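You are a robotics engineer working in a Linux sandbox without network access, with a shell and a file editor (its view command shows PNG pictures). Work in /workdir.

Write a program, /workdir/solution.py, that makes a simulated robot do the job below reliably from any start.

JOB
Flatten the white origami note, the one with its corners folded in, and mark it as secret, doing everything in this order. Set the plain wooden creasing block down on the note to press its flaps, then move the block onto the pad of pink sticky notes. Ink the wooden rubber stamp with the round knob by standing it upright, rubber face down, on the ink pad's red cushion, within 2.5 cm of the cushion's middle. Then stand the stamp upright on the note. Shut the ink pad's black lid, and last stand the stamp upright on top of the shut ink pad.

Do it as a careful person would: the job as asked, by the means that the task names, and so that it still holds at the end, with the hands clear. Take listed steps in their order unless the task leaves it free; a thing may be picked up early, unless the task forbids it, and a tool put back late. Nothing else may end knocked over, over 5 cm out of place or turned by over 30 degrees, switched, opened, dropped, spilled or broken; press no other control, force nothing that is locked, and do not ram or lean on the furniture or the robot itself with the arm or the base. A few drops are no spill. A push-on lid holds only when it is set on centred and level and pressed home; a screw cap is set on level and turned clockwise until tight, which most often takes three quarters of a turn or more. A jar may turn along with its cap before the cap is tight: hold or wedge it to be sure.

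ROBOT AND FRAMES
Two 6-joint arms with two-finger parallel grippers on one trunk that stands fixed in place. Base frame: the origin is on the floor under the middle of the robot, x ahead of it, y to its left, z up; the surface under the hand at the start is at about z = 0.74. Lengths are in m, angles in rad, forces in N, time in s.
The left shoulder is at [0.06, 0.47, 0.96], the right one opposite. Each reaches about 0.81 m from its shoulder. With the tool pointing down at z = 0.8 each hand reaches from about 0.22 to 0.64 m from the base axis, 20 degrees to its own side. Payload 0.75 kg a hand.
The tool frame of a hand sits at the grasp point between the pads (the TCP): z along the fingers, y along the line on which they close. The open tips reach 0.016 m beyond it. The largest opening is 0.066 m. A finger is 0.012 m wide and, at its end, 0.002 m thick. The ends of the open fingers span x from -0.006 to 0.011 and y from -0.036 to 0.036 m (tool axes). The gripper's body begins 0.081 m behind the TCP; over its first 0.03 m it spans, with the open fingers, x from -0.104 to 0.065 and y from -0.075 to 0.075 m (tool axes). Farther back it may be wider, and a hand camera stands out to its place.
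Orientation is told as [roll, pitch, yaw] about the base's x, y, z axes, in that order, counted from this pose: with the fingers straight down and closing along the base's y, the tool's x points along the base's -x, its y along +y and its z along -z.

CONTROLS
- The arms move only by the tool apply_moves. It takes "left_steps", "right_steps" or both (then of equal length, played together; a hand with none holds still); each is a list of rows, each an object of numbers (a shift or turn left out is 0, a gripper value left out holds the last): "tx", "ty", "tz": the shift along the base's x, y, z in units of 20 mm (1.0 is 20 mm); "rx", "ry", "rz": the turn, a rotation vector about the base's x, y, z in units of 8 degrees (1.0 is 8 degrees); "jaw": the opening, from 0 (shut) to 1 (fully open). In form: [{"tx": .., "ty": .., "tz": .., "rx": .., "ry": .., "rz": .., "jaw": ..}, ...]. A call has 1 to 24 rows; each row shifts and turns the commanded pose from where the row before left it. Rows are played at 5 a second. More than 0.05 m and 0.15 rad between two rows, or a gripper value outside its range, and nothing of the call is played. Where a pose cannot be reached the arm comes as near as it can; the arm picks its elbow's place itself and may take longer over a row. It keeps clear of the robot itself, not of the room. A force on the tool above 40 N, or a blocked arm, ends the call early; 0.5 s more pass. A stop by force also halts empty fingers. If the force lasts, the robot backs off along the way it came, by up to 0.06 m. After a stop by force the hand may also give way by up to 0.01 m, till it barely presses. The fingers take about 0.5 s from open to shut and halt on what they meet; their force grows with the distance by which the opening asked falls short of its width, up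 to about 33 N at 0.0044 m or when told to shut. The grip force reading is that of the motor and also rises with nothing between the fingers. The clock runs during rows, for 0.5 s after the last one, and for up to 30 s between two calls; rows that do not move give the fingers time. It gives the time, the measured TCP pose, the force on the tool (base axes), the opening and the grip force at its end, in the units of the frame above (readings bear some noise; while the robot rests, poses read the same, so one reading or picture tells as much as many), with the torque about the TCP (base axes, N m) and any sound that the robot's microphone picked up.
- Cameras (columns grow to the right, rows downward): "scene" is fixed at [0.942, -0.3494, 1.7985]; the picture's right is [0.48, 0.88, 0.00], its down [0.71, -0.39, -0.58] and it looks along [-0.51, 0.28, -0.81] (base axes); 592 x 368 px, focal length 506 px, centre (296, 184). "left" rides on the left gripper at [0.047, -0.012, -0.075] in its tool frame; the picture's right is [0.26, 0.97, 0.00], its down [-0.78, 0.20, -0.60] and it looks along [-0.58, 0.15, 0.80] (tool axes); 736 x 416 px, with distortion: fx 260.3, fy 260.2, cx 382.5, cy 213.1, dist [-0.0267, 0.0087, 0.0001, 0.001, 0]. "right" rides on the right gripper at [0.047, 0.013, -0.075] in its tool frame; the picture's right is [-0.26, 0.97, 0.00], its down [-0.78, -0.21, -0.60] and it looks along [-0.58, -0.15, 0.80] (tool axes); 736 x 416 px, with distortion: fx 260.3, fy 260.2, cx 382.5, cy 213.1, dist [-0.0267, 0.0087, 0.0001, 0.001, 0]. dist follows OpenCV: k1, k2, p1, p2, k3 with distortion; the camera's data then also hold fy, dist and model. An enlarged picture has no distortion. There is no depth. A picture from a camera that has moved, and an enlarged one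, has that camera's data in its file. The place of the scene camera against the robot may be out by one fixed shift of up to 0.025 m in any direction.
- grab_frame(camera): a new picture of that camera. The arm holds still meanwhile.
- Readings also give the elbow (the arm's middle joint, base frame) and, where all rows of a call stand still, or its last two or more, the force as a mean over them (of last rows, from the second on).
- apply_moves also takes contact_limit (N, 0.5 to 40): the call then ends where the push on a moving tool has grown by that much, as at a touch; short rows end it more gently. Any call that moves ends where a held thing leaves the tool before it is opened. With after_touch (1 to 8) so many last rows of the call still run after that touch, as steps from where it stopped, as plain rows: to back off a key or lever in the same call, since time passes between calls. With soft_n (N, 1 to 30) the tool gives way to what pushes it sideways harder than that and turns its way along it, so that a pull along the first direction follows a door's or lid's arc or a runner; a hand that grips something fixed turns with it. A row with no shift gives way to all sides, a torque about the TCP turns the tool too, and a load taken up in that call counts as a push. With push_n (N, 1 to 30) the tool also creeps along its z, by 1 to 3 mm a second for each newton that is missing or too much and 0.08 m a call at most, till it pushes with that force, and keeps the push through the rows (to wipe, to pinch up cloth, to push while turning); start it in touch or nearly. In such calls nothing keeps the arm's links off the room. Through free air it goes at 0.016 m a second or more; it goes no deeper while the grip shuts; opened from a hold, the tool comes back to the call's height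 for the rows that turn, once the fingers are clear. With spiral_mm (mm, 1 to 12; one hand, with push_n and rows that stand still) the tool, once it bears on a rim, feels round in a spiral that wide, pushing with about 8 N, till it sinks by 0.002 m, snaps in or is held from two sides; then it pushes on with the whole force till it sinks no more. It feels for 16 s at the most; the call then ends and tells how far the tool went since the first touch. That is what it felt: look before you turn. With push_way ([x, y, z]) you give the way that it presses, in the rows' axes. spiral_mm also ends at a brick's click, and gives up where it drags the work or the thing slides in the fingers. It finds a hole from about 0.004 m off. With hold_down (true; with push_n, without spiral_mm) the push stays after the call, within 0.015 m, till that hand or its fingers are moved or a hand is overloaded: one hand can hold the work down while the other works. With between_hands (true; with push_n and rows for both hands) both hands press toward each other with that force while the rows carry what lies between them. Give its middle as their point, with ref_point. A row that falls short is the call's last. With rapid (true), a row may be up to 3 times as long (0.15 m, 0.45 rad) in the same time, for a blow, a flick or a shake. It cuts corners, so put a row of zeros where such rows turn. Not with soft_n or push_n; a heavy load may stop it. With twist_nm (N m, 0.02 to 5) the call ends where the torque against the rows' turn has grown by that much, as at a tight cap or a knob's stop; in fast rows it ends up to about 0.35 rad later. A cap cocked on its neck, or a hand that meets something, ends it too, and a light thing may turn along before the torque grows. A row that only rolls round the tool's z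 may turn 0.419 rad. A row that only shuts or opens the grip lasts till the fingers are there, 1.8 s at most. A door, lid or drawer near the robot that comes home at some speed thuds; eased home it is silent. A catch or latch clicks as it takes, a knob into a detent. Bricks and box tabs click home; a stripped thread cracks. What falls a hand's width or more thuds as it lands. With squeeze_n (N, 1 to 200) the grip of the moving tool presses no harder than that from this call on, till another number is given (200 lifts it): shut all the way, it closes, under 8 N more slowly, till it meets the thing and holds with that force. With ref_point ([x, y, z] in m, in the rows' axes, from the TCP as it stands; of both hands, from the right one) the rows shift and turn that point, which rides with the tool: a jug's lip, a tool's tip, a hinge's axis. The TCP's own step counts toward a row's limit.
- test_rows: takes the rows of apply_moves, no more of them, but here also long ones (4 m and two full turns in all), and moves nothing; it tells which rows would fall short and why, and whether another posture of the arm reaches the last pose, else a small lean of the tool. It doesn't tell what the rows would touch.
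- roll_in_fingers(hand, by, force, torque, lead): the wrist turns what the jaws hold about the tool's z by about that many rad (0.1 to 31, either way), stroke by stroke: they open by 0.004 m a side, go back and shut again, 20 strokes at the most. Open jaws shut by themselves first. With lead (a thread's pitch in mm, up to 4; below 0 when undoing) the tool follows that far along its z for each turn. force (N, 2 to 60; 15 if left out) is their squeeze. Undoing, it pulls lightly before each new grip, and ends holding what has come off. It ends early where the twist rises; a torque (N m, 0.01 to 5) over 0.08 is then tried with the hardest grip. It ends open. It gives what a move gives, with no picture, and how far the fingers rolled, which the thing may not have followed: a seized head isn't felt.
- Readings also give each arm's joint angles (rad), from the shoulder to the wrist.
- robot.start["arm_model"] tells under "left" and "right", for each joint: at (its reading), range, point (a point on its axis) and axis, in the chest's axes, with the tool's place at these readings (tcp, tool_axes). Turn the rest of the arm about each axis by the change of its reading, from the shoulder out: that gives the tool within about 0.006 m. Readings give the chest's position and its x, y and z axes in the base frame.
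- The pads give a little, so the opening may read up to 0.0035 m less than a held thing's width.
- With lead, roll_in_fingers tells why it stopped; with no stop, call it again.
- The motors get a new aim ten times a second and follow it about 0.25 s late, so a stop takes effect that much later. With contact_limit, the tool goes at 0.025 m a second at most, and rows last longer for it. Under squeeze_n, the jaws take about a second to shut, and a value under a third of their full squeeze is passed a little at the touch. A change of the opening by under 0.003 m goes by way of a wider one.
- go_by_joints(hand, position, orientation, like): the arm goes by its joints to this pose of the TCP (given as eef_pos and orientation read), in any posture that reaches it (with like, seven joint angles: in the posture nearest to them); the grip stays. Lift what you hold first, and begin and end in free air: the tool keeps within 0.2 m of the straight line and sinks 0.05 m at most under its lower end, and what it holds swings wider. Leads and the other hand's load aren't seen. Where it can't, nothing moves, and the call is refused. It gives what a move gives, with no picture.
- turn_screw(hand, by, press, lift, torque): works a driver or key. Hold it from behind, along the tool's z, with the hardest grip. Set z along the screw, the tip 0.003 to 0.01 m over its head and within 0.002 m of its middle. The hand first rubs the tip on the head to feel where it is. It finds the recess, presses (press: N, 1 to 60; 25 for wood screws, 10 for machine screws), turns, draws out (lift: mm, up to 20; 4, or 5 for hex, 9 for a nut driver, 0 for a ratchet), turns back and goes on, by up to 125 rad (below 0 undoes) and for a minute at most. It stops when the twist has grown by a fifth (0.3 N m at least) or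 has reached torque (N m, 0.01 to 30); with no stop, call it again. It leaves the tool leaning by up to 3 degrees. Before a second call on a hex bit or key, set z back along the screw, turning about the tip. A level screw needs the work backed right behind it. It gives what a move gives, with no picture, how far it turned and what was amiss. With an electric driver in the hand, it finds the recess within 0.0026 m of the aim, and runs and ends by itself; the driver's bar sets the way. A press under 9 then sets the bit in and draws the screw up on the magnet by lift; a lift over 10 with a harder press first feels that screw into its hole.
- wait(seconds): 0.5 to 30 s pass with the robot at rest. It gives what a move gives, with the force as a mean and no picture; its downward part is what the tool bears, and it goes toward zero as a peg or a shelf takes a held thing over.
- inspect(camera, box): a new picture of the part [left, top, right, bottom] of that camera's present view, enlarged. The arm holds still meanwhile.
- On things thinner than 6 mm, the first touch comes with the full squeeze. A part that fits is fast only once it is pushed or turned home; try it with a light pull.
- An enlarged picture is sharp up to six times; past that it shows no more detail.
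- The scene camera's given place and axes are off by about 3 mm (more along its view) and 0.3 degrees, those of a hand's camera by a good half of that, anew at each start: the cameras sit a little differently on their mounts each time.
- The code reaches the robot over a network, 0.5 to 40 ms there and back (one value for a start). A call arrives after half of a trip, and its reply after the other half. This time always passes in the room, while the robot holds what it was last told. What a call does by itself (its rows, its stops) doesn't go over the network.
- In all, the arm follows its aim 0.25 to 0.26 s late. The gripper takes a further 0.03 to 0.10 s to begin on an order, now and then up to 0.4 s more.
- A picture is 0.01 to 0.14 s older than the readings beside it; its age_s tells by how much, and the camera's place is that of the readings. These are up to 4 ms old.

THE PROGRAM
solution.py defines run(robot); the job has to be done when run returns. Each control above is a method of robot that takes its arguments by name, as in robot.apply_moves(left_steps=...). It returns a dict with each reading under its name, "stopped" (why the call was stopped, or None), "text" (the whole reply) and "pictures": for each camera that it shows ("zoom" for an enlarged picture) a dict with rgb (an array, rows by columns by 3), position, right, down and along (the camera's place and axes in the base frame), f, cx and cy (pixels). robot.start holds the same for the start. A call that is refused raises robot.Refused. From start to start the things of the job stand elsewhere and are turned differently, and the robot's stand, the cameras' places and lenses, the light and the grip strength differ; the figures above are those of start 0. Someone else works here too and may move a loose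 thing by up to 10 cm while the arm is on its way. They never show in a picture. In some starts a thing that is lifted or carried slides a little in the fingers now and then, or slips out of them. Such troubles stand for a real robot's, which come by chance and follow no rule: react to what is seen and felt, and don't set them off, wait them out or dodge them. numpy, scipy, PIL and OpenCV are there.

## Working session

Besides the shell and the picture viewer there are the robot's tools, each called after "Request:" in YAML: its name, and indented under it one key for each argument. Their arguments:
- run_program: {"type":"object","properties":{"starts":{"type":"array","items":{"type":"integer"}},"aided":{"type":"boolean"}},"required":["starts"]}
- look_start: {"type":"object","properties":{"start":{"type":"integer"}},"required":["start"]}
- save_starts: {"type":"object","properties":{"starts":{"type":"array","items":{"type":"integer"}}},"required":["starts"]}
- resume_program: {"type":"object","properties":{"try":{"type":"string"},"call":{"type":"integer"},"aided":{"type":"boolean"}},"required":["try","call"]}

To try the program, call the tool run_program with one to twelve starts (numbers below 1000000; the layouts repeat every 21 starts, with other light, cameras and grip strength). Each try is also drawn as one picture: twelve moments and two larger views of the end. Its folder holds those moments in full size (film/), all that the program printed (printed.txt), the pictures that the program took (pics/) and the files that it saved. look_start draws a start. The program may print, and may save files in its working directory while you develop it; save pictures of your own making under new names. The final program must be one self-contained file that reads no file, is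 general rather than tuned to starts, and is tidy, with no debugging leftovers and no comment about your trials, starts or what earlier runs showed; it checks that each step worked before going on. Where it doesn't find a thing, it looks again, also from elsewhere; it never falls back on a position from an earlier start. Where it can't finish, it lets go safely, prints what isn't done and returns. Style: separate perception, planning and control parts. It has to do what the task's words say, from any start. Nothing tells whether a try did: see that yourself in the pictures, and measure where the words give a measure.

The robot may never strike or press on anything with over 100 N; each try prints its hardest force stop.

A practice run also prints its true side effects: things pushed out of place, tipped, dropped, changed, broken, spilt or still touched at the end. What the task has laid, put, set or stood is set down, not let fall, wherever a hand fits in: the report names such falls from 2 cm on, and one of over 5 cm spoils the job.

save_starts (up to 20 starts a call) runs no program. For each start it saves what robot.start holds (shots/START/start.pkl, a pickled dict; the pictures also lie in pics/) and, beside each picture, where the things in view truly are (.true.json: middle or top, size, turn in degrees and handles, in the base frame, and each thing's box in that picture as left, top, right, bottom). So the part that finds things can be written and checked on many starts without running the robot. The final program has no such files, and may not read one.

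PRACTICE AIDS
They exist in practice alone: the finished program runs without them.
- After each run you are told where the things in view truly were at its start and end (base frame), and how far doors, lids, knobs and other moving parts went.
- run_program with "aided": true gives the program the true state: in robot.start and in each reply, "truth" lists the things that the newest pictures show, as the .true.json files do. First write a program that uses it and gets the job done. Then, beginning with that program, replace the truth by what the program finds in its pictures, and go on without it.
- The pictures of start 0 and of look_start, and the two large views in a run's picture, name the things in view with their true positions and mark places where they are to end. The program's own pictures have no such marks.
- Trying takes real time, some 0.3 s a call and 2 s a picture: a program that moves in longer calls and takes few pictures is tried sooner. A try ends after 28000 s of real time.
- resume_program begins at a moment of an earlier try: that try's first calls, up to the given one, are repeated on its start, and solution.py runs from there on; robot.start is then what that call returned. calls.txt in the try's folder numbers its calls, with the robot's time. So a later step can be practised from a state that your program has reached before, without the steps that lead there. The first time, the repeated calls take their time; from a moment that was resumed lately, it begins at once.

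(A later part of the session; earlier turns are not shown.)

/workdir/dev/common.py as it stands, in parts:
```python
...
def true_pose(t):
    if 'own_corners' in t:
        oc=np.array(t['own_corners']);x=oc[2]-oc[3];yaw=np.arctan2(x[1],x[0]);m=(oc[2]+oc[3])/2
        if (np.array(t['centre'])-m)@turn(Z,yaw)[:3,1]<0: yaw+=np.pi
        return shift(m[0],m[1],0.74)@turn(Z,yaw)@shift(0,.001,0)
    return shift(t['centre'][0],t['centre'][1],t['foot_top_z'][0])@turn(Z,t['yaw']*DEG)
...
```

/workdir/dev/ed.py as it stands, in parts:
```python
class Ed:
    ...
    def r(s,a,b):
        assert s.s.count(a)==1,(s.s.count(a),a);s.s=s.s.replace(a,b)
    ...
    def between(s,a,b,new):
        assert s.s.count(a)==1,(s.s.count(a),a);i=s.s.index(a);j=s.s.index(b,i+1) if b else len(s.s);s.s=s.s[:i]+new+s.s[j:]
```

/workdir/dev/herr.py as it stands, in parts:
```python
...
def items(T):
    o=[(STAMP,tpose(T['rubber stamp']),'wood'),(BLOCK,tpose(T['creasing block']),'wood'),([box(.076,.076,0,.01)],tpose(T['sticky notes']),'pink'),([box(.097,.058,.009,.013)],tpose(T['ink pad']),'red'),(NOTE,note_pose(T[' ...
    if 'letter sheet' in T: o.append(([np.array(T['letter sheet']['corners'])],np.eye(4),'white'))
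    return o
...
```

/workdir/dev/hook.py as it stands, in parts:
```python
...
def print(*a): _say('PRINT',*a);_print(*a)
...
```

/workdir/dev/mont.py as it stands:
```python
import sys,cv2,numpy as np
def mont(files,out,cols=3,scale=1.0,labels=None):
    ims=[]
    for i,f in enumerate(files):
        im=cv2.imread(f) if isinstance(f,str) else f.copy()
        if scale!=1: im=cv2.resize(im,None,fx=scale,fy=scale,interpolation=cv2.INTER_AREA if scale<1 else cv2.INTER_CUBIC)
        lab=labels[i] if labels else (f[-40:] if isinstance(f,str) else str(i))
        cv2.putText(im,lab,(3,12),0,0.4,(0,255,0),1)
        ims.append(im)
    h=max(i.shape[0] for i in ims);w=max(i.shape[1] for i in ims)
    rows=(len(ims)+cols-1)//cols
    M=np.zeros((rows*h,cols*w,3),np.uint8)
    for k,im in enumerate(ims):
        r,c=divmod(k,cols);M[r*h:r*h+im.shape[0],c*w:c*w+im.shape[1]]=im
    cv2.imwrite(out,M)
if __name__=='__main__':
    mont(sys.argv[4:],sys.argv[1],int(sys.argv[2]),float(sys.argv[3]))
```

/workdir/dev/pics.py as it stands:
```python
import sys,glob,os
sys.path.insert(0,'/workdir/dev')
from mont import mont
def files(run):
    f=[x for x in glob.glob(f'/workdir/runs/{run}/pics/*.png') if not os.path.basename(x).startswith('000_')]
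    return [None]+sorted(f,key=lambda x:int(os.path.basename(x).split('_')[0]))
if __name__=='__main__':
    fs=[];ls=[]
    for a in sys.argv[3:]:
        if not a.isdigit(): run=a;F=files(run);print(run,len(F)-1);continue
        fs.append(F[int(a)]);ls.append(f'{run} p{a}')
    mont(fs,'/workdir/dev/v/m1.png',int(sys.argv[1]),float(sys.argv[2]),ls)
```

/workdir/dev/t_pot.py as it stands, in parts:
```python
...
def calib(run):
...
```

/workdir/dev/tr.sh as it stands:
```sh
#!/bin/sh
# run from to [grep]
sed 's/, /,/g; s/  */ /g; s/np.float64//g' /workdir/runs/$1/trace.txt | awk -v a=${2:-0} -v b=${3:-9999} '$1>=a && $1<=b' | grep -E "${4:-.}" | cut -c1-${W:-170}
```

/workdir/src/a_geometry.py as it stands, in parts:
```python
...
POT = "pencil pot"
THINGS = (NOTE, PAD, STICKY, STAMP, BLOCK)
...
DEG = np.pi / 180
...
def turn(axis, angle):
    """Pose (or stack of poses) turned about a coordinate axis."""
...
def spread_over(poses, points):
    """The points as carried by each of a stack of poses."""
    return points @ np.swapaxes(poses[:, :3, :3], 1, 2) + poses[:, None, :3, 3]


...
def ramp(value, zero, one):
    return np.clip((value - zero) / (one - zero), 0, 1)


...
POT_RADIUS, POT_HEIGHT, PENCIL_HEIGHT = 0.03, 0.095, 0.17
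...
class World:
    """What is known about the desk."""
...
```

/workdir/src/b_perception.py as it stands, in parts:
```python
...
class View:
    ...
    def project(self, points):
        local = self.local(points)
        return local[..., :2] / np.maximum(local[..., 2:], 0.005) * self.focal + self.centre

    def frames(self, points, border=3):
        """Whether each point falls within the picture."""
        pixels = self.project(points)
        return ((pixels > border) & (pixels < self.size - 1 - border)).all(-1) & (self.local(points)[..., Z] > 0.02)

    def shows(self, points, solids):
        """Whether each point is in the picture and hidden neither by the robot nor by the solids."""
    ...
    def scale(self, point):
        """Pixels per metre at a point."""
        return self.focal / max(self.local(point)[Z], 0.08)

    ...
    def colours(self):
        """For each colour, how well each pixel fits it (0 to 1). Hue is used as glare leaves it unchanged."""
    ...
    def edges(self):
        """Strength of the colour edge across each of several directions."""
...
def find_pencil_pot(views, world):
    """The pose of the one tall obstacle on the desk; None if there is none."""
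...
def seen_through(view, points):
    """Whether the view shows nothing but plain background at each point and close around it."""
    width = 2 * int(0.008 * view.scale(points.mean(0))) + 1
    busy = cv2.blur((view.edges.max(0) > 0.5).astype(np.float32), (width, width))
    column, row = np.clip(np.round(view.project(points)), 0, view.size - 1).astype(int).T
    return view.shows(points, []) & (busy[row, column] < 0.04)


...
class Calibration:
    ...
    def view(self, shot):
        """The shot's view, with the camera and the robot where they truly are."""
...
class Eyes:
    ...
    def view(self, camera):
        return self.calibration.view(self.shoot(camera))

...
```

View /workdir/dev/v/m1.png

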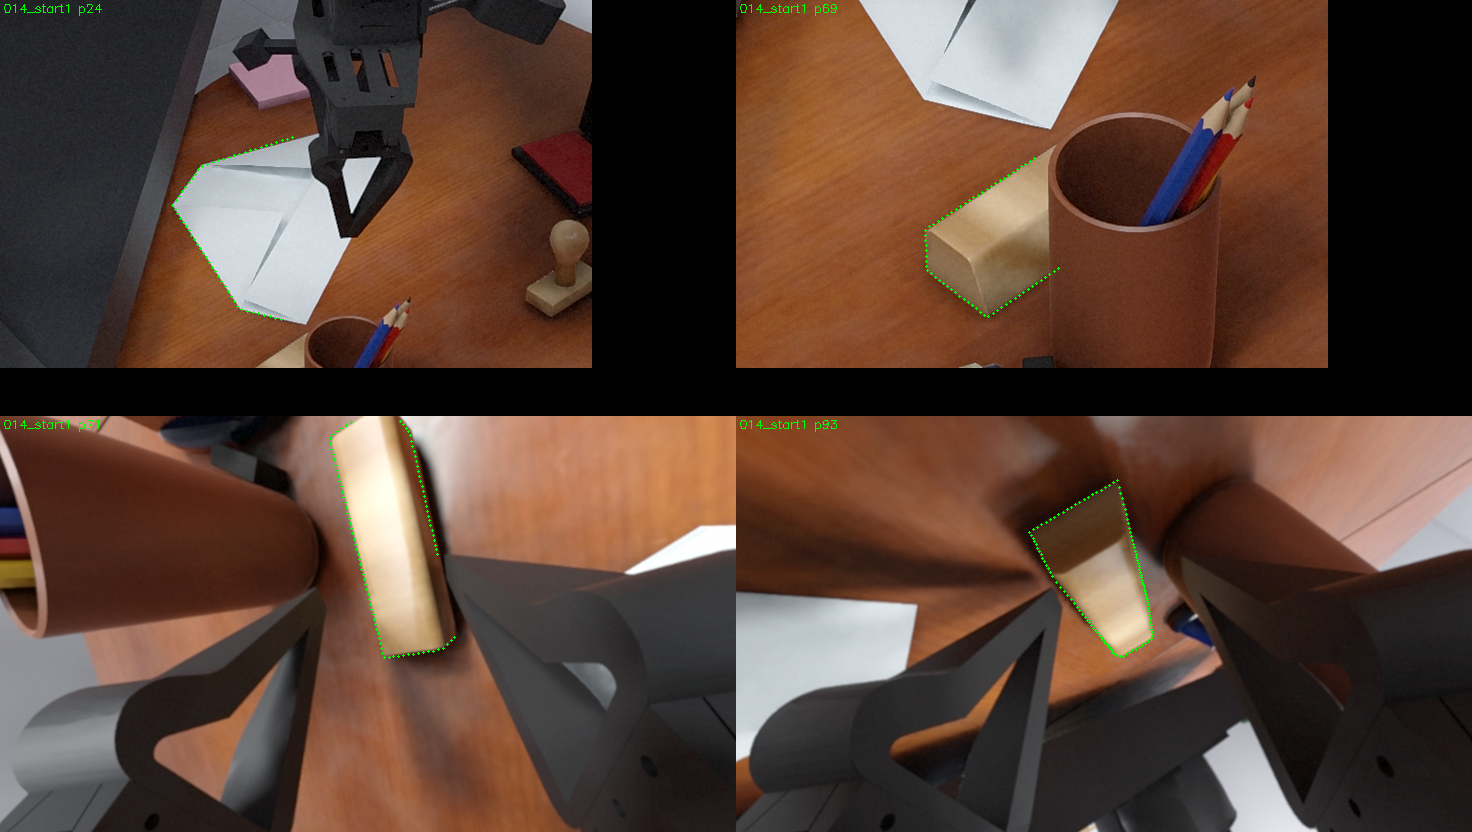

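```bash
cd /workdir; sed -n '1,330p' src/b_perception.py
```

```text
# ======================================================================================
# Perception
# ======================================================================================

SURE, CONVINCING = 0.75, 0.92  # scores of a sighting
EDGE_DIRECTIONS = 8
FINEST_SCALE = 1700  # pixels per metre at which outlines are fitted, at most
RESTING = (0.02, 0.02, 1e-4, 1e-4, 1e-4, 0.3)  # spread allowed to a pose: three shifts, three turns
NEAR_HAND = (0.01, 0.01, 0.002, 0.01, 0.01, 0.2)
LOOSE = (0.01, 0.01, 0.01, 0.15, 0.15, 0.15)


class View:
    """A picture without distortion, with its camera's pose (x right, y down, z along the view)."""

    def __init__(self, rgb, focal, centre, pose, robot_parts):
        self.rgb, self.focal, self.centre, self.pose, self.robot_parts = rgb, focal, centre, pose, robot_parts
        self.size = np.array(rgb.shape[1::-1])
        self._reduced = {}

    @classmethod
    def from_picture(cls, picture, robot_parts):
        rgb = np.ascontiguousarray(picture["rgb"], dtype=np.uint8)
        focal, (cx, cy) = picture["f"], (picture["cx"] - 0.5, picture["cy"] - 0.5)
        if picture.get("dist") is not None:
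            lens = np.array([[focal, 0, cx], [0, picture.get("fy", focal), cy], [0, 0, 1]])
            ideal = np.array([[focal, 0, cx], [0, focal, cy], [0, 0, 1]])
            rgb = cv2.undistort(rgb, lens, np.array(picture["dist"], float), None, ideal)
        pose = shift(*picture["position"])
        axes = np.array([picture["right"], picture["down"], picture["along"]]).T
        pose[:3, :3] = Rotation.from_matrix(axes).as_matrix()
        return cls(rgb, focal, np.array([cx, cy]), pose, robot_parts)

    @property
    def eye(self):
        return self.pose[:3, 3]

    def local(self, points):
        return (points - self.eye) @ self.pose[:3, :3]

    def project(self, points):
        local = self.local(points)
        return local[..., :2] / np.maximum(local[..., 2:], 0.005) * self.focal + self.centre

    def frames(self, points, border=3):
        """Whether each point falls within the picture."""
        pixels = self.project(points)
        return ((pixels > border) & (pixels < self.size - 1 - border)).all(-1) & (self.local(points)[..., Z] > 0.02)

    def shows(self, points, solids):
        """Whether each point is in the picture and hidden neither by the robot nor by the solids."""
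        shown = self.frames(points)
        if len(points):
            rays = (points - self.eye) / norm(points - self.eye, axis=1, keepdims=True)
            for solid in self.robot_parts + solids:
                offset = solid.middle - self.eye
                if offset @ offset - max((rays @ offset).max(), 0) ** 2 < solid.radius ** 2:
                    shown &= ~solid.hides(self.eye, points)
        return shown

    def on_level(self, pixel, height):
        ray = self.pose[:3, :3] @ np.append((pixel - self.centre) / self.focal, 1)
        return self.eye + ray * (height - self.eye[Z]) / min(ray[Z], -0.02)

    def scale(self, point):
        """Pixels per metre at a point."""
        return self.focal / max(self.local(point)[Z], 0.08)

    def suited_to(self, point):
        """This view, reduced if it shows the point in more detail than is of use."""
        factor = int(np.ceil(self.scale(point) / FINEST_SCALE))
        if factor == 1:
            return self
        if factor not in self._reduced:
            width, height = self.size // factor
            rgb = cv2.resize(self.rgb[:height * factor, :width * factor].astype(np.float32), (width, height),
                             interpolation=cv2.INTER_AREA)
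            self._reduced[factor] = View(rgb, self.focal / factor, (self.centre + 0.5) / factor - 0.5, None, None)
        view = self._reduced[factor]
        view.pose, view.robot_parts = self.pose, self.robot_parts
        return view

    @cached_property
    def smooth(self):
        return cv2.GaussianBlur(self.rgb.astype(np.float32), (0, 0), 0.8)

    @cached_property
    def colours(self):
        """For each colour, how well each pixel fits it (0 to 1). Hue is used as glare leaves it unchanged."""
        red, green, blue = cv2.split(self.smooth)
        hue = (green - blue) / (np.maximum(red - np.minimum(green, blue), 0) + 4)
        depth = (red - np.minimum(green, blue)) / (red + 8)
        on_desk = (depth > 0.4) & (red > 40) & (hue > 0.15) & (hue < 0.4)
        desk_hue = float(np.clip(np.median(hue[on_desk]), 0.22, 0.35)) if on_desk.mean() > 0.05 else 0.29
        lit, yellow = ramp(red, 10, 25), np.maximum(ramp(hue, 0.7, 0.82), ramp(hue + depth / 2, 0.9, 1))
        return {
            "wood": ramp(hue, desk_hue + 0.02, desk_hue + 0.17) * (1 - yellow) * ramp(depth, 0.05, 0.2) * lit,
            "pink": ramp(hue, 0.2, 0) * ramp(depth, 0.07, 0.15) * ramp(depth, 0.58, 0.45) * ramp(red, 30, 60),
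            "red": ramp(hue, 0.18, 0.07) * ramp(depth, 0.3, 0.5) * lit,
            "inked": ramp(hue, 0.16, 0.06) * ramp(depth, 0.12, 0.25) * lit,
            "white": ramp(depth, 0.25, 0.03) * ramp(green, 70, 140),
            "black": ramp(red - blue, 24, 7) * ramp(green, 110, 50),
            "desk": ramp(abs(hue - desk_hue), 0.16, 0.1) * ramp(depth, 0.1, 0.2) * lit,
        }

    @cached_property
    def edges(self):
        """Strength of the colour edge across each of several directions."""
        shade = np.log(self.smooth + 12)
        dx, dy = cv2.Sobel(shade, -1, 1, 0, scale=0.125), cv2.Sobel(shade, -1, 0, 1, scale=0.125)
        angles = np.arange(EDGE_DIRECTIONS, dtype=np.float32) * np.float32(np.pi / EDGE_DIRECTIONS)
        across = np.array([norm(np.cos(a) * dx + np.sin(a) * dy, axis=2) for a in angles])
        strength = np.maximum(across - np.roll(across, EDGE_DIRECTIONS // 2, 0) - 0.01, 0)
        return strength / (strength + 0.06)

    def colour_at(self, colour, pixels):
        pixels = np.ascontiguousarray(pixels, np.float32)
        return cv2.remap(self.colours[colour], pixels, None, cv2.INTER_LINEAR, borderMode=cv2.BORDER_REPLICATE)

    def edge_at(self, normals, pixels):
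        """Edge strength across each normal, at the row of pixels that belongs to it."""
        direction = np.round(np.arctan2(normals[:, Y], normals[:, X]) / np.pi * EDGE_DIRECTIONS) % EDGE_DIRECTIONS
        pixels = np.clip(pixels, 0, self.size - 1).astype(np.float32)
        pixels[..., Y] += direction[:, None] * self.size[Y]
        return cv2.remap(self.edges.reshape(-1, self.size[X]), pixels, None, cv2.INTER_LINEAR)


@dataclass
class Sighting:
    pose: np.ndarray
    support: float  # share of the outline in view that lies on edges
    fill: float  # how well the colour inside the outline fits
    shown: float  # share of the outline that is in view

    @property
    def score(self):
        return self.support * ramp(self.fill, 0.1, 0.3) * ramp(self.shown, 0.12, 0.32) + 0.1 * self.fill * self.shown

    @property
    def sure(self):
        return self.score > SURE


@dataclass
class Matches:
    """Outline points (in the shape's frame) with the edges found for them."""
    points: np.ndarray
    normals: np.ndarray
    targets: np.ndarray
    weights: np.ndarray
    fill: float
    shown: float

    def misses(self, view, pose):
        return ((self.targets - view.project(carry(pose, self.points))) * self.normals).sum(1)

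    def support(self, view, pose):
        if len(self.points) < 8:
            return 0.0
        return float(np.mean(ramp(abs(self.misses(view, pose)), 2.2, 1.2) * self.weights))


def outline(view, shape, pose, count=90):
    """For each layer of a shape: its colour, points of its outline, and their outward normals in the picture."""
    eye = carry(inv(pose), view.eye)
    rims = []
    for _, solids in shape:
        rims.append([])
        for solid in solids:
            pixels = view.project(carry(pose, solid.corners))
            order = cv2.convexHull(pixels.astype(np.float32), returnPoints=False)[:, 0]
            order = np.append(order, order[0])
            sides = np.diff(pixels[order], axis=0)
            lengths = norm(sides, axis=1) + 1e-9
            normals = sides[:, ::-1] * [1, -1] / lengths[:, None]
            corners = solid.corners[order]
            walk = np.append(0, np.cumsum(np.minimum(norm(np.diff(corners, axis=0), axis=1),
                                                     lengths / view.scale(carry(pose, solid.middle)))))
            rims[-1].append((corners, walk, normals, (normals * pixels[order[:-1]]).sum(1)))
    spacing = sum(rim[1][-1] for layer in rims for rim in layer) / count
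    layers = []
    for (colour, solids), layer in zip(shape, rims):
        found = []
        for corners, walk, normals, _ in layer:
            marks = np.arange(spacing / 2, walk[-1], spacing)
            points = np.column_stack([np.interp(marks, walk, column) for column in corners.T])
            outward = normals[np.searchsorted(walk, marks) - 1]
            beside = view.project(carry(pose, points)) + 1.5 * outward
            free = np.all([(beside @ other.T - offsets).max(1) > 0 for _, _, other, offsets in layer], axis=0)
            found.append(np.hstack([points, outward])[free])
        found = np.vstack(found)
        for other in (solid for _, others in shape if others is not solids for solid in others):
            found = found[~other.hides(eye, found[:, :3])]
        if len(found):
            layers.append((colour, found[:, :3], found[:, 3:]))
    return layers


def match_edges(view, shape, pose, solids, reach, count=120):
    """Seek, within so many pixels across the outline, the edge at which the shape's colour ends."""
    offsets = np.arange(-reach - 3, reach + 3.1, 0.5)
    rows, fills, total = [np.zeros((0, 8))], [np.zeros(1)], 1
    for colour, points, normals in outline(view, shape, pose, count):
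        total += len(points)
        shown = view.shows(carry(pose, points), solids)
        if not shown.any():
            continue
        points, normals = points[shown], normals[shown]
        lines = view.project(carry(pose, points))[:, None] + normals[:, None] * offsets[:, None]
        means = cv2.blur(view.colour_at(colour, lines), (5, 1))
        inside, outside, lines = means[:, 2:-10], means[:, 10:-2], lines[:, 6:-6]
        evidence = inside - outside + view.edge_at(normals, lines)
        best = np.arange(len(points)), np.argmax(evidence - 0.25 * (offsets[6:-6] / reach) ** 2, axis=1)
        rows.append(np.column_stack([points, normals, lines[best], ramp(evidence[best], 0.2, 0.5)]))
        fills.append(inside[:, inside.shape[1] // 2 - 1])
    rows = np.vstack(rows)
    return Matches(rows[:, :3], rows[:, 3:5], rows[:, 5:7], rows[:, 7], float(np.concatenate(fills).mean()),
                   len(rows) / total)


def refine(view, shape, pose, solids, spread, anchor=None, reaches=(7, 5, 4, 3, 3), count=120):
    """Pull a shape's outline on to the picture's edges. The pose may change by `spread` in the anchor's frame."""
    anchor = shift(*pose[:3, 3]) if anchor is None else anchor
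    from_anchor, step = inv(anchor) @ pose, np.zeros(6)
    stiffness = np.diag(4 / np.square(spread))
    for reach in reaches:
        matches = match_edges(view, shape, pose, solids, reach, count)
        if len(matches.points) < 8:
            return Sighting(pose, 0, 0, matches.shown)
        for _ in range(2):
            points = carry(pose, matches.points)
            local = view.local(points)
            along = -(matches.normals * local[:, :2]).sum(1) / local[:, Z]
            pull = np.column_stack([matches.normals, along]) * view.focal / local[:, 2:]
            pull = pull @ view.pose[:3, :3].T @ anchor[:3, :3]
            slopes = np.hstack([pull, np.cross(carry(inv(anchor), points) - step[:3], pull)])
            misses = matches.misses(view, pose)
            weighted = slopes.T * matches.weights / (1 + (3 * misses / reach) ** 2)
            step += np.linalg.solve(weighted @ slopes + stiffness, weighted @ misses - stiffness @ step)
            pose = anchor @ twist(step) @ from_anchor
    matches = match_edges(view, shape, pose, solids, 4, count)
    return Sighting(pose, matches.support(view, pose), matches.fill, matches.shown)


def outline_evidence(view, colour, pixels, normals, probe):
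    """How well an outline fits, for each column of pixels at which its points may lie."""
    across = (normals[:, None] * probe).astype(np.float32)
    inside, outside = view.colour_at(colour, pixels - across), view.colour_at(colour, pixels + across)
    return (inside - outside + view.edge_at(normals, pixels) * (0.4 + 0.4 * inside)).sum(0)


def slide_outline(view, shape, pose, radius, stride, count=60):
    """Slide an outline over the picture by up to so many pixels; gives the best score and its shift."""
    steps = np.arange(-(radius // stride), radius // stride + 1) * stride
    shifts = np.array(np.meshgrid(steps, steps), np.float32).reshape(2, -1).T
    scores, total = np.zeros(len(shifts)), 1
    for colour, points, normals in outline(view, shape, pose, count):
        pixels = view.project(carry(pose, points)).astype(np.float32)[:, None] + shifts
        scores += outline_evidence(view, colour, pixels, normals, stride + 0.5)
        total += len(points)
    return scores.max() / total, shifts[scores.argmax()]


def best_resting_fit(view, guesses, solids, radius, spread, keep=3):
    """The best fit near any of the guesses, each a shape and a pose that may be off by `radius` on its level."""
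    view = view.suited_to(guesses[0][1][:3, 3])
    ranked = []
    for shape, pose in guesses:
        origin = pose[:3, 3]
        span = radius * view.scale(origin)
        score, pixels = slide_outline(view, shape, pose, span, max(1.5, span / 16))
        moved = view.on_level(view.project(origin) + pixels, origin[Z]) - origin
        ranked.append((score, shape, shift(*moved) @ pose))
    ranked.sort(key=lambda entry: -entry[0])
    return max((refine(view, shape, pose, solids, spread) for _, shape, pose in ranked[:keep]),
               key=lambda sighting: sighting.score)


def track(view, world, name, spread=RESTING, pose=None):
    """Look for a thing close to where it is thought to be."""
    pose = world.settled(name) if pose is None else pose
    shape, solids = world.shape(name), world.solids(without=(name, NOTE))
    unmoved = refine(view.suited_to(pose[:3, 3]), shape, pose, solids, spread)
    if unmoved.score > CONVINCING:
        return unmoved
    guesses = [(shape, spun(pose, angle * DEG)) for angle in (0, -10, 10, -20, 20)]
    return max(unmoved, best_resting_fit(view, guesses, solids, 0.02, spread, keep=2), key=lambda s: s.score)


def work_grid(spacing, height):
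    xs, ys = (np.arange(low, high, spacing) for low, high in WORK_AREA)
    return np.stack(np.broadcast_arrays(xs[:, None], ys, height), axis=-1)


# For each thing: telling colour, width of its patch, how far the patch may lie from the origin, step of turn.
SEARCH = {NOTE: ("white", 0.09, 0.07, 6), PAD: ("red", 0.04, 0.07, 12), STICKY: ("pink", 0.05, 0.04, 12),
          STAMP: ("wood", 0.03, 0.035, 15), BLOCK: ("wood", 0.03, 0.035, 12)}
SYMMETRY = {STICKY: 90, STAMP: 180}
FARTHEST_MOVE = 0.17  # from where a thing was last seen


def colour_patches(view, world, name, count=6):
    """Places in the work area where the view shows a patch of a thing's colour."""
    colour, width, radius, _ = SEARCH[name]
    spacing = 0.004
    grid = work_grid(spacing, DESK_Z + 0.012)
    pixels, framed = view.project(grid), view.frames(grid)
    if name in world.poses:
        framed &= norm(grid - world.poses[name][:3, 3], axis=2) < FARTHEST_MOVE + radius
    if name in (PAD, STICKY) and NOTE in world.poses:
        framed &= NOTE_SHEET.distance(carry(inv(world.poses[NOTE]), grid) * [1, 1, 0]) > 0.001
    tint, blur = view.colour_at(colour, pixels) * framed, width / spacing / 3
    heat = cv2.GaussianBlur(tint, (0, 0), blur)
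    if colour == "wood":
        wide = cv2.getStructuringElement(cv2.MORPH_ELLIPSE, (int(0.075 / spacing) | 1,) * 2)
        heat -= cv2.morphologyEx(heat, cv2.MORPH_OPEN, wide)
    places = []
    while len(places) < count and heat.max() > 0.15:
        place = grid[np.unravel_index(heat.argmax(), heat.shape)]
        heat[norm(grid - place, axis=2) < 1.3 * radius] = 0
        places.append(shift(*place))
    return places


def plausible(view, world, name, pose):
    """Whether a wooden thing can be at a pose: clear of the other one, and wood-coloured to its middle."""
    other = {STAMP: BLOCK, BLOCK: STAMP}.get(name)
    if other is None:
```

```bash
cd /workdir; cat dev/t_pot.py; cat dev/replay.py; cat dev/t_plan.py; cat dev/ed.py; cat dev/common.py | head -40
```

```text
from replay import *
def calib(run):
    D,shots,view=load(run);C=chains(D['start']);cal=Calibration(C);cal.doubt=.008
    l=[x for x in open(f'/workdir/runs/{run}/trace.txt') if ' CAL ' in x][0];pid=int(l.split()[2][1:])
    import re
    o=eval(re.findall(r"\{'left': \[.*?\]\}",l)[0]);cal.offsets={h:np.radians(v) for h,v in o.items()}
    cal.scene_error=np.array(eval(re.findall(r"\]\} (\[.*?\])",l)[0]))/1000
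    def sh(i):
        s=shots[i];return Shot(s['camera'],view(dict(id=i,pose=s['read_pose'],parts=[])),s['read_pose'],s['postures'],s['openings'])
    return D,shots,cal,pid,sh
if __name__=='__main__':
  for run in sys.argv[1:]:
    D,shots,cal,pid,sh=calib(run);T=shots[pid]['truth'];V=[cal.view(sh(i)) for i in [1]+list(range(pid-5,pid+1))]
    w=World({n:true_pose(T[n]) for n in THINGS});r=find_pencil_pot(V,w);c=np.array(T['pencil pot']['centre'])
    tips=[np.r_[c[:2]+np.array(d)*f,.74+z] for d in((.019,-.008),(.013,-.013),(.007,-.019)) for f,z in((1.0,.095),(2,.13),(2.8,.165))]
    k=r[1].corners-np.r_[c[:2],.74]
    print(run,(r[0].middle-c)[:2]*1e3,'extent',[int(1e3*(k@turn(Z,a*np.pi/4)[:3,0]).max()) for a in range(8)],'top',int(k[:,2].max()*1e3),'pencil out',np.round(r[1].distance(np.array(tips))*1e3))
from common import *
import pics
from PIL import Image
def load(run):
    D=pickle.load(open(f'/workdir/runs/{run}/log.pkl','rb'));F=pics.files(run)
    shots={e['id']:e for e in D['log'] if e['kind']=='shot'}
    def view(v):
        s=shots[v['id']];f=F[v['id']];j=json.load(open(f[:-4]+'.json'))
        rgb=np.array(Image.open(f).convert('RGB'))
        j=j.get('camera',j) if isinstance(j.get('camera'),dict) else j
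        V=View.from_picture(dict(j,rgb=rgb),[]);V.pose=v['pose'];V.robot_parts=[]
        for c,p,r in v['parts']:
            x=Convex(c,p);x.radius=r;V.robot_parts.append(x)
        return V
    return D,shots,view
def world(e):
    w=e['world'];return World(dict(w['poses']),w['lid'],w.get('colour','white'),[Convex(c) for c in w['clutter']])
if __name__=='__main__':
    ims=[];ls=[]
    for a in sys.argv[3:]:
        if not a.isdigit(): run=a;D,shots,view=load(run);continue
        es=[e for e in D['log'] if 'view' in e and e['view']['id']==int(a)]
        V=view(es[0]['view']);im=bgr(V)
        for e in es:
            w=world(e);draw(im,V,w.shape(e['name']),e['res'][0],solids=w.solids(without=(e['name'],NOTE)))
        f=f'/tmp/r{len(ims)}.png';cv2.imwrite(f,im);ims.append(f);ls.append(f'{run} p{a}')
    mont(ims,'/workdir/dev/v/m1.png',int(sys.argv[1]),float(sys.argv[2]),ls)
from common import *
class FA:
    def __init__(s,ch): s.chain=ch;s.offsets=np.zeros(6);s.opening=0.06
    @property
    def tool(s): return s.chain.tool(s.posture)
def world_of(s):
    st,T=shot(s)
    for s2 in (s+21,):
        if s2<40:
            for k,v in shot(s2)[1].items(): T.setdefault(k,v)
    w=World({n:true_pose(T[n]) for n in THINGS})
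    foot=np.r_[T['pencil pot']['centre'][:2],0.74]
    w.clutter=[lathe(((0.03,0),(0.03,0.095)),12).moved(shift(*foot)),lathe(((0.03,0.095),(0.064,0.175)),12).moved(shift(*foot))]
    return st,w
def desc(g): return f'tilt{np.degrees(np.arccos(-g[2,2])):.0f}/side{np.degrees(np.arcsin(g[2,1])):.0f}'
def sim(s,w,st,verbose=True):
    C=chains(st);A={h:FA(C[h]) for h in C};P=Planner(w,A);eye=np.array(st['pictures']['scene']['position']);out=[]
    park={h:C[h].solve(P.parking(h,eye)) for h in C}
    for h in C: A[h].posture=park[h]
    def use(h):
        for o in C:
            if o!=h: A[o].posture=P.route(o,C[o].tool(park[o]))[-1]
    t0=time.time()
    try:
      for n,t,sc in [(BLOCK,NOTE,4),(BLOCK,STICKY,4),(STAMP,PAD,4),(STAMP,NOTE,40),(None,None,0),(STAMP,PAD,40)]:
        if n is None:
            h,tools=P.lid_stroke();use(h);A[h].opening=0;A[h].posture=P.route(h,at_height(tools[0],.13))[-1];A[h].opening=.06;w.lid_angle=0
            out.append(f'lid {h[0]} {desc(tools[0])} hook{tools[0][:3,2]@w.poses[PAD][:3,1]:.1f} s{strain(A[h],tools).max():.1f}');continue
        for k in range(4):
            p=P.transfer(n,t,lambda x:np.ones(len(x)),sc);h=p.side;use(h)
            A[h].posture=P.route(h,shift(0,0,.01)@hover_over(n,w.poses[n],p.grasp))[-1]
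            A[h].posture=C[h].solve(hover_over(n,w.poses[n],p.grasp));w.poses[n]=A[h].tool@inv(p.grasp);A[h].opening=.03
            g=p.stopover if p.stopover is not None else P.goal(h,n,p.grasp,goals_on(w,n,t))
            r=P.route(h,hover_over(n,g,p.grasp),n);A[h].posture=r[-1];w.poses[n]=g;A[h].opening=.06
            hi=max(underside(n,x@inv(p.grasp)) for x in C[h].tool(r))-.74
            out.append(f"{n[-5]}>{'desk' if p.stopover is not None else t[-4:]} {h[0]} {p.cost:.1f} {desc(p.grasp)} h{hi*100:.0f}".replace('/side-0','').replace('/side0','').replace('tilt','t'))
            if p.stopover is None: break
    except Setback as e: out.append('!!! '+str(e))
    if verbose or '!!!' in out[-1]: print(s,f'{time.time()-t0:.0f}s',' | '.join(out),flush=True)
if __name__=='__main__':
  for s in map(int,sys.argv[1:]) if sys.argv[1:] else range(21):
    st,w=world_of(s);sim(s,w,st)
class Ed:
    def __init__(s,n):
        import glob;s.p=glob.glob(f'/workdir/src/{n}_*.py')[0] if len(n)==1 else n;s.s=open(s.p).read()
    def __enter__(s): return s
    def __exit__(s,t,*a):
        if t is None: open(s.p,'w').write(s.s)
    def r(s,a,b):
        assert s.s.count(a)==1,(s.s.count(a),a);s.s=s.s.replace(a,b)
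    def all(s,a,b):
        assert a in s.s,a;s.s=s.s.replace(a,b)
    def between(s,a,b,new):
        assert s.s.count(a)==1,(s.s.count(a),a);i=s.s.index(a);j=s.s.index(b,i+1) if b else len(s.s);s.s=s.s[:i]+new+s.s[j:]
import glob,json,pickle,sys,types,time
import numpy as np,cv2
sys.path.insert(0,'/workdir/dev')
from mont import mont
S=types.ModuleType('sol');sys.modules['sol']=S
for f in sorted(glob.glob('/workdir/src/*.py')): exec(compile(open(f).read(),f,'exec'),S.__dict__)
from sol import *
np.set_printoptions(precision=2,suppress=True,linewidth=220)
def true_pose(t):
    if 'own_corners' in t:
        oc=np.array(t['own_corners']);x=oc[2]-oc[3];yaw=np.arctan2(x[1],x[0]);m=(oc[2]+oc[3])/2
        if (np.array(t['centre'])-m)@turn(Z,yaw)[:3,1]<0: yaw+=np.pi
        return shift(m[0],m[1],0.74)@turn(Z,yaw)@shift(0,.001,0)
    return shift(t['centre'][0],t['centre'][1],t['foot_top_z'][0])@turn(Z,t['yaw']*DEG)
def shot(s):
    st=pickle.load(open(f'/workdir/shots/{s}/start.pkl','rb'));T={}
    for c in ['scene','left','right']:
        for t in json.load(open(f'/workdir/shots/{s}/pics/000_{c}.true.json'))['things']: T.setdefault(t['name'],t)
    return st,T
def chains(st): return {h:Chain(st['arm_model'][h],np.array(st['chest position'])) for h in('left','right')}
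def parts(C,r,m=0.012): return [x.grown(m) for h in C for x in C[h].solids(C[h].posture(r[h+'_joint angles']),r[h+'_opening'])]
def bgr(v,g=0.7): return (255*(v.rgb[...,::-1]/255.)**g).astype(np.uint8).copy()
def draw(im,v,shape,pose,col=(0,255,0),k=1,solids=None,n=120):
    for _,P,N in outline(v,shape,pose,n):
        W=carry(pose,P);sh=v.shows(W,solids) if solids is not None else v.frames(W)
        for u in v.project(W[sh]): cv2.circle(im,tuple(np.round((u+.5)*k-.5).astype(int)),1,col,-1)
def yawerr(a,b,sym=360): return (np.degrees(turn_between(b,a)[2])+sym/2)%sym-sym/2
```

```bash
cd /workdir/dev; cat > t_pot2.py <<'E'
from t_pot import *
def potviews(run):
    D,shots,cal,pid,sh=calib(run)
    l=[x for x in open(f'/workdir/runs/{run}/trace.txt') if ' POT ' in x]
    ids=[1]+list(range(pid-5,pid+1))
    if l:
        p=int(l[0].split()[2][1:]);ids+=[i for i in range(pid+1,p+1) if shots[i]['camera']!='scene' or shots[i]['focal']>700]
    T={}
    for s in list(shots.values())[::-1]: T.update(s['truth'])
    return [cal.view(sh(i)) for i in ids],ids,T
if __name__=='__main__':
    V,ids,T=potviews(sys.argv[1]);c=np.r_[T['pencil pot']['centre'][:2],.74];ims=[]
    for v,i in zip(V,ids):
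        p=v.project(c+[0,0,.12]);r=int(v.scale(c+[0,0,.12])*.1)
        if not v.frames(c+[0,0,.12]): continue
        im=cv2.copyMakeBorder(bgr(v),r,r,r,r,0);e=cv2.copyMakeBorder(((v.edges.max(0)>.5)*255).astype(np.uint8),r,r,r,r,0)
        x,y=p.astype(int);a=cv2.resize(im[y:y+2*r,x:x+2*r],(200,200));b=cv2.resize(cv2.cvtColor(e[y:y+2*r,x:x+2*r],cv2.COLOR_GRAY2BGR),(200,200))
        ims.append(np.vstack([a,b]));print(i,np.round(np.degrees(np.arctan2(*(v.eye-c)[1::-1]))),r)
    cv2.imwrite('v/m1.png',np.hstack(ims))
E
python3 t_pot2.py 014_start1
```

```text
1 -88.0 54
13 78.0 51
14 115.0 86
15 100.0 60
16 -14.0 161
17 101.0 97
18 114.0 171
20 -141.0 129
22 -88.0 168
```

View /workdir/dev/v/m1.png

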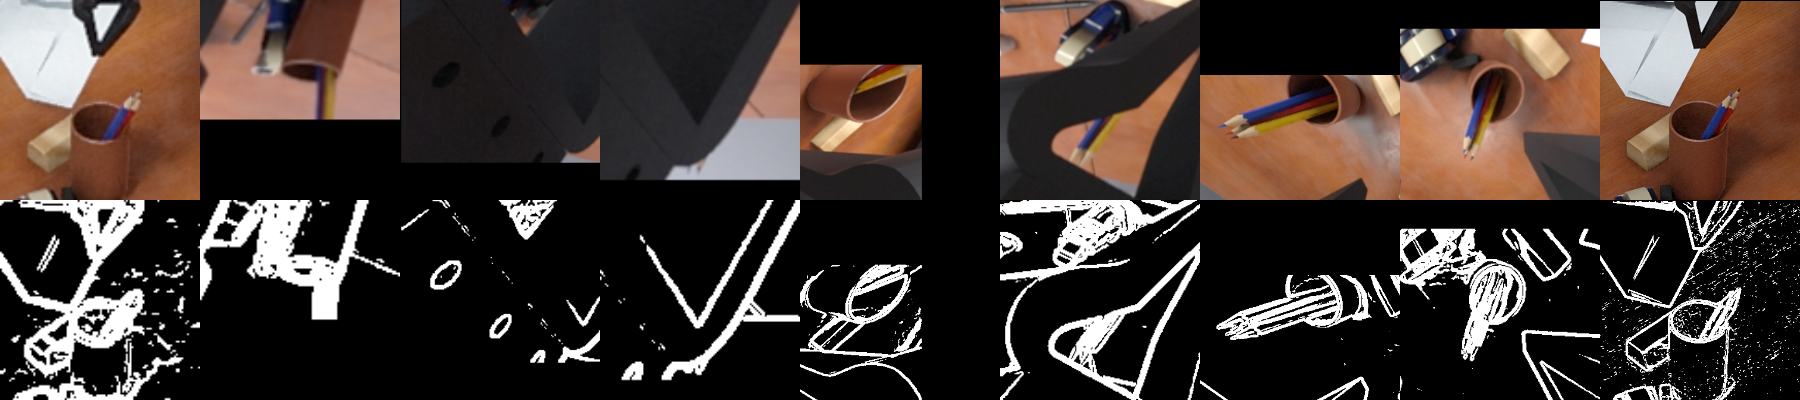

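```bash
cd /workdir; PYTHONPATH=dev python3 - <<'E'
from ed import Ed
with Ed('b') as e:
    e.r('''            "desk": ramp(abs(hue - desk_hue), 0.16, 0.1) * ramp(depth, 0.1, 0.2) * lit,
''','''            "desk": ramp(abs(hue - desk_hue), 0.16, 0.1) * ramp(depth, 0.1, 0.2) * lit,
            "blue": ramp((blue - red) / (blue + 20), 0.15, 0.35),
            "yellow": yellow * ramp(depth, 0.4, 0.6) * lit,
''')
    e.between('def seen_through','def pot_solids','''def seen_through(view, points):
    """Whether the view shows none of the pencils' colours at each point or close around it."""
    width = 2 * int(0.008 * view.scale(points.mean(0))) + 1
    vivid = cv2.blur(np.max([view.colours[colour] for colour in ("red", "yellow", "blue")], axis=0), (width, width))
    column, row = np.clip(np.round(view.project(points)), 0, view.size - 1).astype(int).T
    return view.shows(points, []) & (vivid[row, column] < 0.04)


''')
E
cd dev; cat > t_pot3.py <<'E'
from t_pot2 import *
import os
ims=[]
for run in sorted(os.listdir('/workdir/runs')):
    try: V,ids,T=potviews(run)
    except Exception as ex: continue
    c=np.r_[T['pencil pot']['centre'][:2],.74];w=World({n:true_pose(T[n]) for n in THINGS});pot=find_pencil_pot(V,w)
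    heights = np.linspace(POT_HEIGHT, .14, 8)
    pencil = np.column_stack([0.49 * heights - 0.023, np.zeros_like(heights), heights])
    P = spread_over(pot @ turn(Z, np.arange(0, 360, 10) * DEG), pencil)
    ro=np.array([seen_through(v,P.reshape(-1,3)).reshape(len(P),-1).mean(1) for v in V])
    print(run.ljust(12),np.round((pot[:2,3]-c[:2])*1e3),''.join(str(x) for x in (ro>.6).sum(0)),T['pencil pot'].get('yaw'),[np.round((np.array(t['centre'])-c)*1e3) for k,t in T.items() if 'pencil' in k and 'pot' not in k])
E
python3 t_pot3.py
```

```text
005_start0   [-3. -6.] 111111123322211111111100000001100001 -135.0 [array([19., -8., 87.]), array([ 13., -13.,  86.])]
005_start5   [2. 5.] 000111100011111122221111111100000000 -135.0 [array([19., -7., 87.]), array([ 13., -13.,  86.])]
006_start0   [-3. -6.] 211111223322211111111100000000100001 -135.0 [array([19., -8., 87.]), array([  7., -19.,  87.])]
006_start3   [7. 4.] 331112233332222221111000011100000002 -135.0 [array([19., -8., 87.]), array([  7., -19.,  87.])]
006_start4   [-8. -6.] 222111222322223333221111111100000012 -135.0 [array([19., -7., 87.]), array([  7., -19.,  87.])]
007_start2   [2. 4.] 222222111110001121111111111000000001 -135.0 [array([19., -7., 87.]), array([ 13., -13.,  86.])]
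008_start0   [-3. -6.] 111111123322221111111100000001100001 -135.0 [array([19., -8., 87.]), array([ 13., -13.,  86.])]
008_start3   [2. 4.] 121112223322222221111000001110000001 -135.0 [array([19., -8., 87.]), array([ 13., -13.,  86.])]
008_start6   [-3.  4.] 111111112201110011111111111110000000 -135.0 [array([18., -7., 87.]), array([ 13., -13.,  86.])]
009_start6   [-3.  9.] 111111122222111111111111111110000001 -135.0 [array([18., -7., 87.]), array([ 13., -13.,  86.])]
010_start4   [-8.  4.] 222111222211122222211111111110000012 -135.0 [array([19., -7., 87.]), array([ 13., -13.,  86.])]
010_start7   [2. 0.] 111000001122222222222222222200000111 -135.0 [array([18., -7., 87.]), array([ 13., -13.,  86.])]
011_start0   [-3. -6.] 111122123322221111111100000001100001 -135.0 [array([19., -8., 87.]), array([ 13., -13.,  86.])]
011_start3   [2. 4.] 121112223322222221111000001100000000 -135.0 [array([19., -8., 87.]), array([ 13., -13.,  86.])]
011_start6   [2. 4.] 111111112200000111111111111110000112 -135.0 [array([18., -7., 87.]), array([ 13., -13.,  86.])]
012_start0   [-3. -6.] 111111123322221111111100000001100001 -135.0 [array([19., -8., 87.]), array([ 13., -13.,  86.])]
012_start4   [-8. -1.] 222211122201112222211111111110000012 -135.0 [array([19., -7., 87.]), array([ 13., -13.,  86.])]
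013_start0   [-3. -6.] 122221123322221111111100000001100001 -135.0 [array([19., -8., 87.]), array([ 13., -13.,  86.])]
013_start1   [2. 4.] 122233333322211111111110000100000011 -135.0 [array([19., -7., 87.]), array([ 13., -13.,  86.])]
013_start4   [-13.   4.] 221111122212222222222211111110000001 -135.0 [array([19., -7., 87.]), array([ 13., -13.,  86.])]
014_start1   [ 2. -1.] 344455554545555444431211111110000003 -135.0 [array([19., -7., 87.]), array([ 13., -13.,  86.])]
014_start11  [-3. -1.] 222111221122211111111111233311000112 -135.0 [array([18., -8., 87.]), array([ 13., -13.,  86.])]
014_start4   [-8. -6.] 444434333433344555534444444400000013 -135.0 [array([19., -7., 87.]), array([ 13., -13.,  86.])]
014_start8   [-6. -1.] 000122213344444456433223333444443200 -90.0 [array([18.,  0., 86.]), array([18.,  9., 87.])]
```

```bash
cd /workdir; dev/tr.sh 014_start11 196 222 | cut -c1-140; dev/tr.sh 014_start8 148 165 'DAB|MOVED|LETGO'; dev/tr.sh 014_start4 170 198 'DAB|MOVED|LETGO'; dev/tr.sh 013_start0 0 999 'DAB|MOVED|LETGO'; cat dev/mark.py
```

```text
 197.1 c134 p59 GRIP 23.4
 198.5 c135 p59 mv l by [0.0,-0.7,22.2] miss [-1.0,0.1,-1.3] 0.2 z 96.3 F [-3.6,2.5,-10.2] op 23.4
 198.5 c136 p60 find_in_hand (60,'left') stamp 1.05 (s0.99 f0.84 v0.77) err [4.6,-9.5,1.9] yaw -1 lean 2/0 d [-0.8,-0.7,-1.7] [0.0,-1.6,-0.0
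 203.9 c137 p60 mv l by [-239.9,-182.9,-3.9] miss [0.7,0.2,1.3] 0.2 z 93.8 F [-9.8,27.3,1.4] op 23.4
 203.9 c138 p61 find_in_hand (61,'left') stamp 1.05 (s0.98 f0.86 v0.78) err [4.0,-6.1,1.7] yaw -2 lean 2/2 d [-0.7,-0.2,1.4] [0.4,2.1,0.3] 
 203.9 c140 p63 track (63,'left') note 0.40 (s0.99 f0.84 v0.20) err [5.6,-5.0,0.2] yaw 0 lean 0/None UNSURE
 203.9 c142 p65 track (65,'sceneZ') note 0.86 (s0.81 f0.64 v0.86) err [2.1,-3.3,0.0] yaw -1 lean 0/None 
 203.9 c142 p65 track (63,'left') note 0.40 (s0.97 f0.85 v0.20) err [5.7,-5.3,0.1] yaw 0 lean 0/None UNSURE
 205.8 c143 p65 mv l by [0.6,1.0,-0.5] miss [0.4,-0.1,1.9] 0.6 z 95.1 F [10.5,-29.2,-4.9] op 23.4
 207.3 c144 p65 mv l by [-0.4,0.1,-27.2] miss [-1.5,-0.3,1.1] 0.5 z 69.0 F [0.4,-3.3,5.0] op 23.4
 207.3 c144 p65 DAB true underside [(-3.1,1)]
 208.7 c146 p66 DAB true underside [(-5.6,1)]
 210.1 c147 p66 MOVED folded note [-4.5,0.5] apply_moves
 211.1 c149 p67 mv l by [1.5,-2.2,3.9] miss [-0.9,0.2,1.6] 0.1 z 69.5 F [-0.9,3.0,-8.5] op 23.4
 211.1 c149 p67 DAB true underside [(-8.6,1)]
 212.8 c151 p68 DAB true underside [(-11.0,2)]
 214.7 c152 p68 MOVED folded note [-12.5,-2.4] apply_moves
 214.7 c153 p69 DAB true underside [(-14.1,1)]
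 216.4 c154 p69 MOVED folded note [-20.5,-2.4] apply_moves
 216.4 c155 p70 LETGO true underside [(1.8,2)]
 218.8 c156 p70 MOVED rubber stamp [-1.0,2.0,-12.0] apply_moves
 220.2 c157 p70 mv l by [0.0,-0.0,58.9] miss [0.5,1.6,-1.6] 0.4 z 118.4 F [-0.9,4.6,-9.5] op 56.3
 221.9 c158 p70 jaw l 0.066 -> 66.0 0.1 drift [0.3,-0.1,0.3]
 157.4 c129 p53 DAB true underside [(-3.6,2)]
 158.7 c131 p54 DAB true underside [(-6.5,3)]
 160.1 c133 p55 DAB true underside [(-9.1,3)]
 161.8 c134 p55 MOVED folded note [8.9,13.2] apply_moves
 161.8 c135 p56 LETGO true underside [(0.0,2)]
 164.0 c136 p56 MOVED rubber stamp [1.0,0.0,-10.0] apply_moves
 189.3 c138 p58 DAB true underside [(-1.7,0)]
 191.8 c141 p59 DAB true underside [(-4.3,0)]
 194.2 c144 p60 DAB true underside [(-6.8,0)]
 195.9 c146 p61 LETGO true underside [(2.1,0)]
 79.8 c53 p31 LETGO true underside [(0.4,5)]
 200.0 c155 p70 DAB true underside [(0.7,1)]
 202.4 c158 p71 DAB true underside [(-1.1,0)]
 203.7 c160 p72 DAB true underside [(-5.6,1)]
 205.3 c162 p73 DAB true underside [(-7.2,1)]
 207.2 c164 p74 LETGO true underside [(3.6,0)]
 210.9 c166 p74 MOVED folded note [-2.0,1.0] apply_moves
from replay import *
for run in sys.argv[1:]:
    D,shots,view=load(run);F=pics.files(run);print(run);last=None;clock=0;red=False
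    for e in D['log']:
        if e['kind']=='call': clock=e['reply'].get('clock',clock)
        if e['kind']!='shot' or NOTE not in e['truth'] or STAMP not in e['truth']: continue
        T=e['truth'];n=true_pose(T[NOTE]);rel=carry(inv(n),T[STAMP]['centre'])
        if norm(rel[:2])>0.1: continue
        V=view(dict(id=e['id'],pose=e['read_pose'],parts=[]));sp=carry(n,NOTE_SHEET.skin(0.02)*.8);sp=sp[V.frames(sp)]
        if len(sp)<5: continue
        c=[V.colour_at(k,V.project(sp)[None]).mean() for k in('white','inked')]
        row=('RED' if c[1]>c[0] else 'white',np.round(rel*1000).tolist(),T[STAMP]['tilt'],round(yawerr(true_pose(T[STAMP]),n,180)),[int(round(x[2]*1000-740)) for x in T[NOTE]['own_corners']])
        if row!=last and (rel[2]<0.045 or (last and row[0]!=last[0])): print(' ',clock,e['id'],e['camera'],*row)
        last=row
```

```bash
cd /workdir/dev; python3 mark.py 014_start11 014_start8 014_start4 | cut -c1-140; python3 pics.py 3 0.8 014_start11 66 68 70 >/dev/null
```

```text
014_start11
  210.1 67 scene white [4.0, -2.0, 44.0] 1 -90 [21, 20, 9, 9]
  216.4 70 scene RED [21.0, -33.0, 50.0] 2 -79 [21, 20, 11, 11]
  223.5 71 left RED [22.0, -32.0, 38.0] 0 -79 [21, 20, 7, 6]
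014_start8
  161.8 56 scene RED [-7.0, 12.0, 47.0] 2 -79 [21, 20, 11, 10]
  168.4 57 left RED [-7.0, 10.0, 37.0] 0 -78 [21, 20, 5, 5]
014_start4
  190.7 59 scene white [4.0, 2.0, 43.0] 2 90 [21, 20, 8, 8]
  195.9 61 scene RED [1.0, 0.0, 50.0] 0 90 [21, 20, 11, 11]
  203.2 62 left RED [1.0, -1.0, 37.0] 0 90 [21, 20, 6, 5]
```

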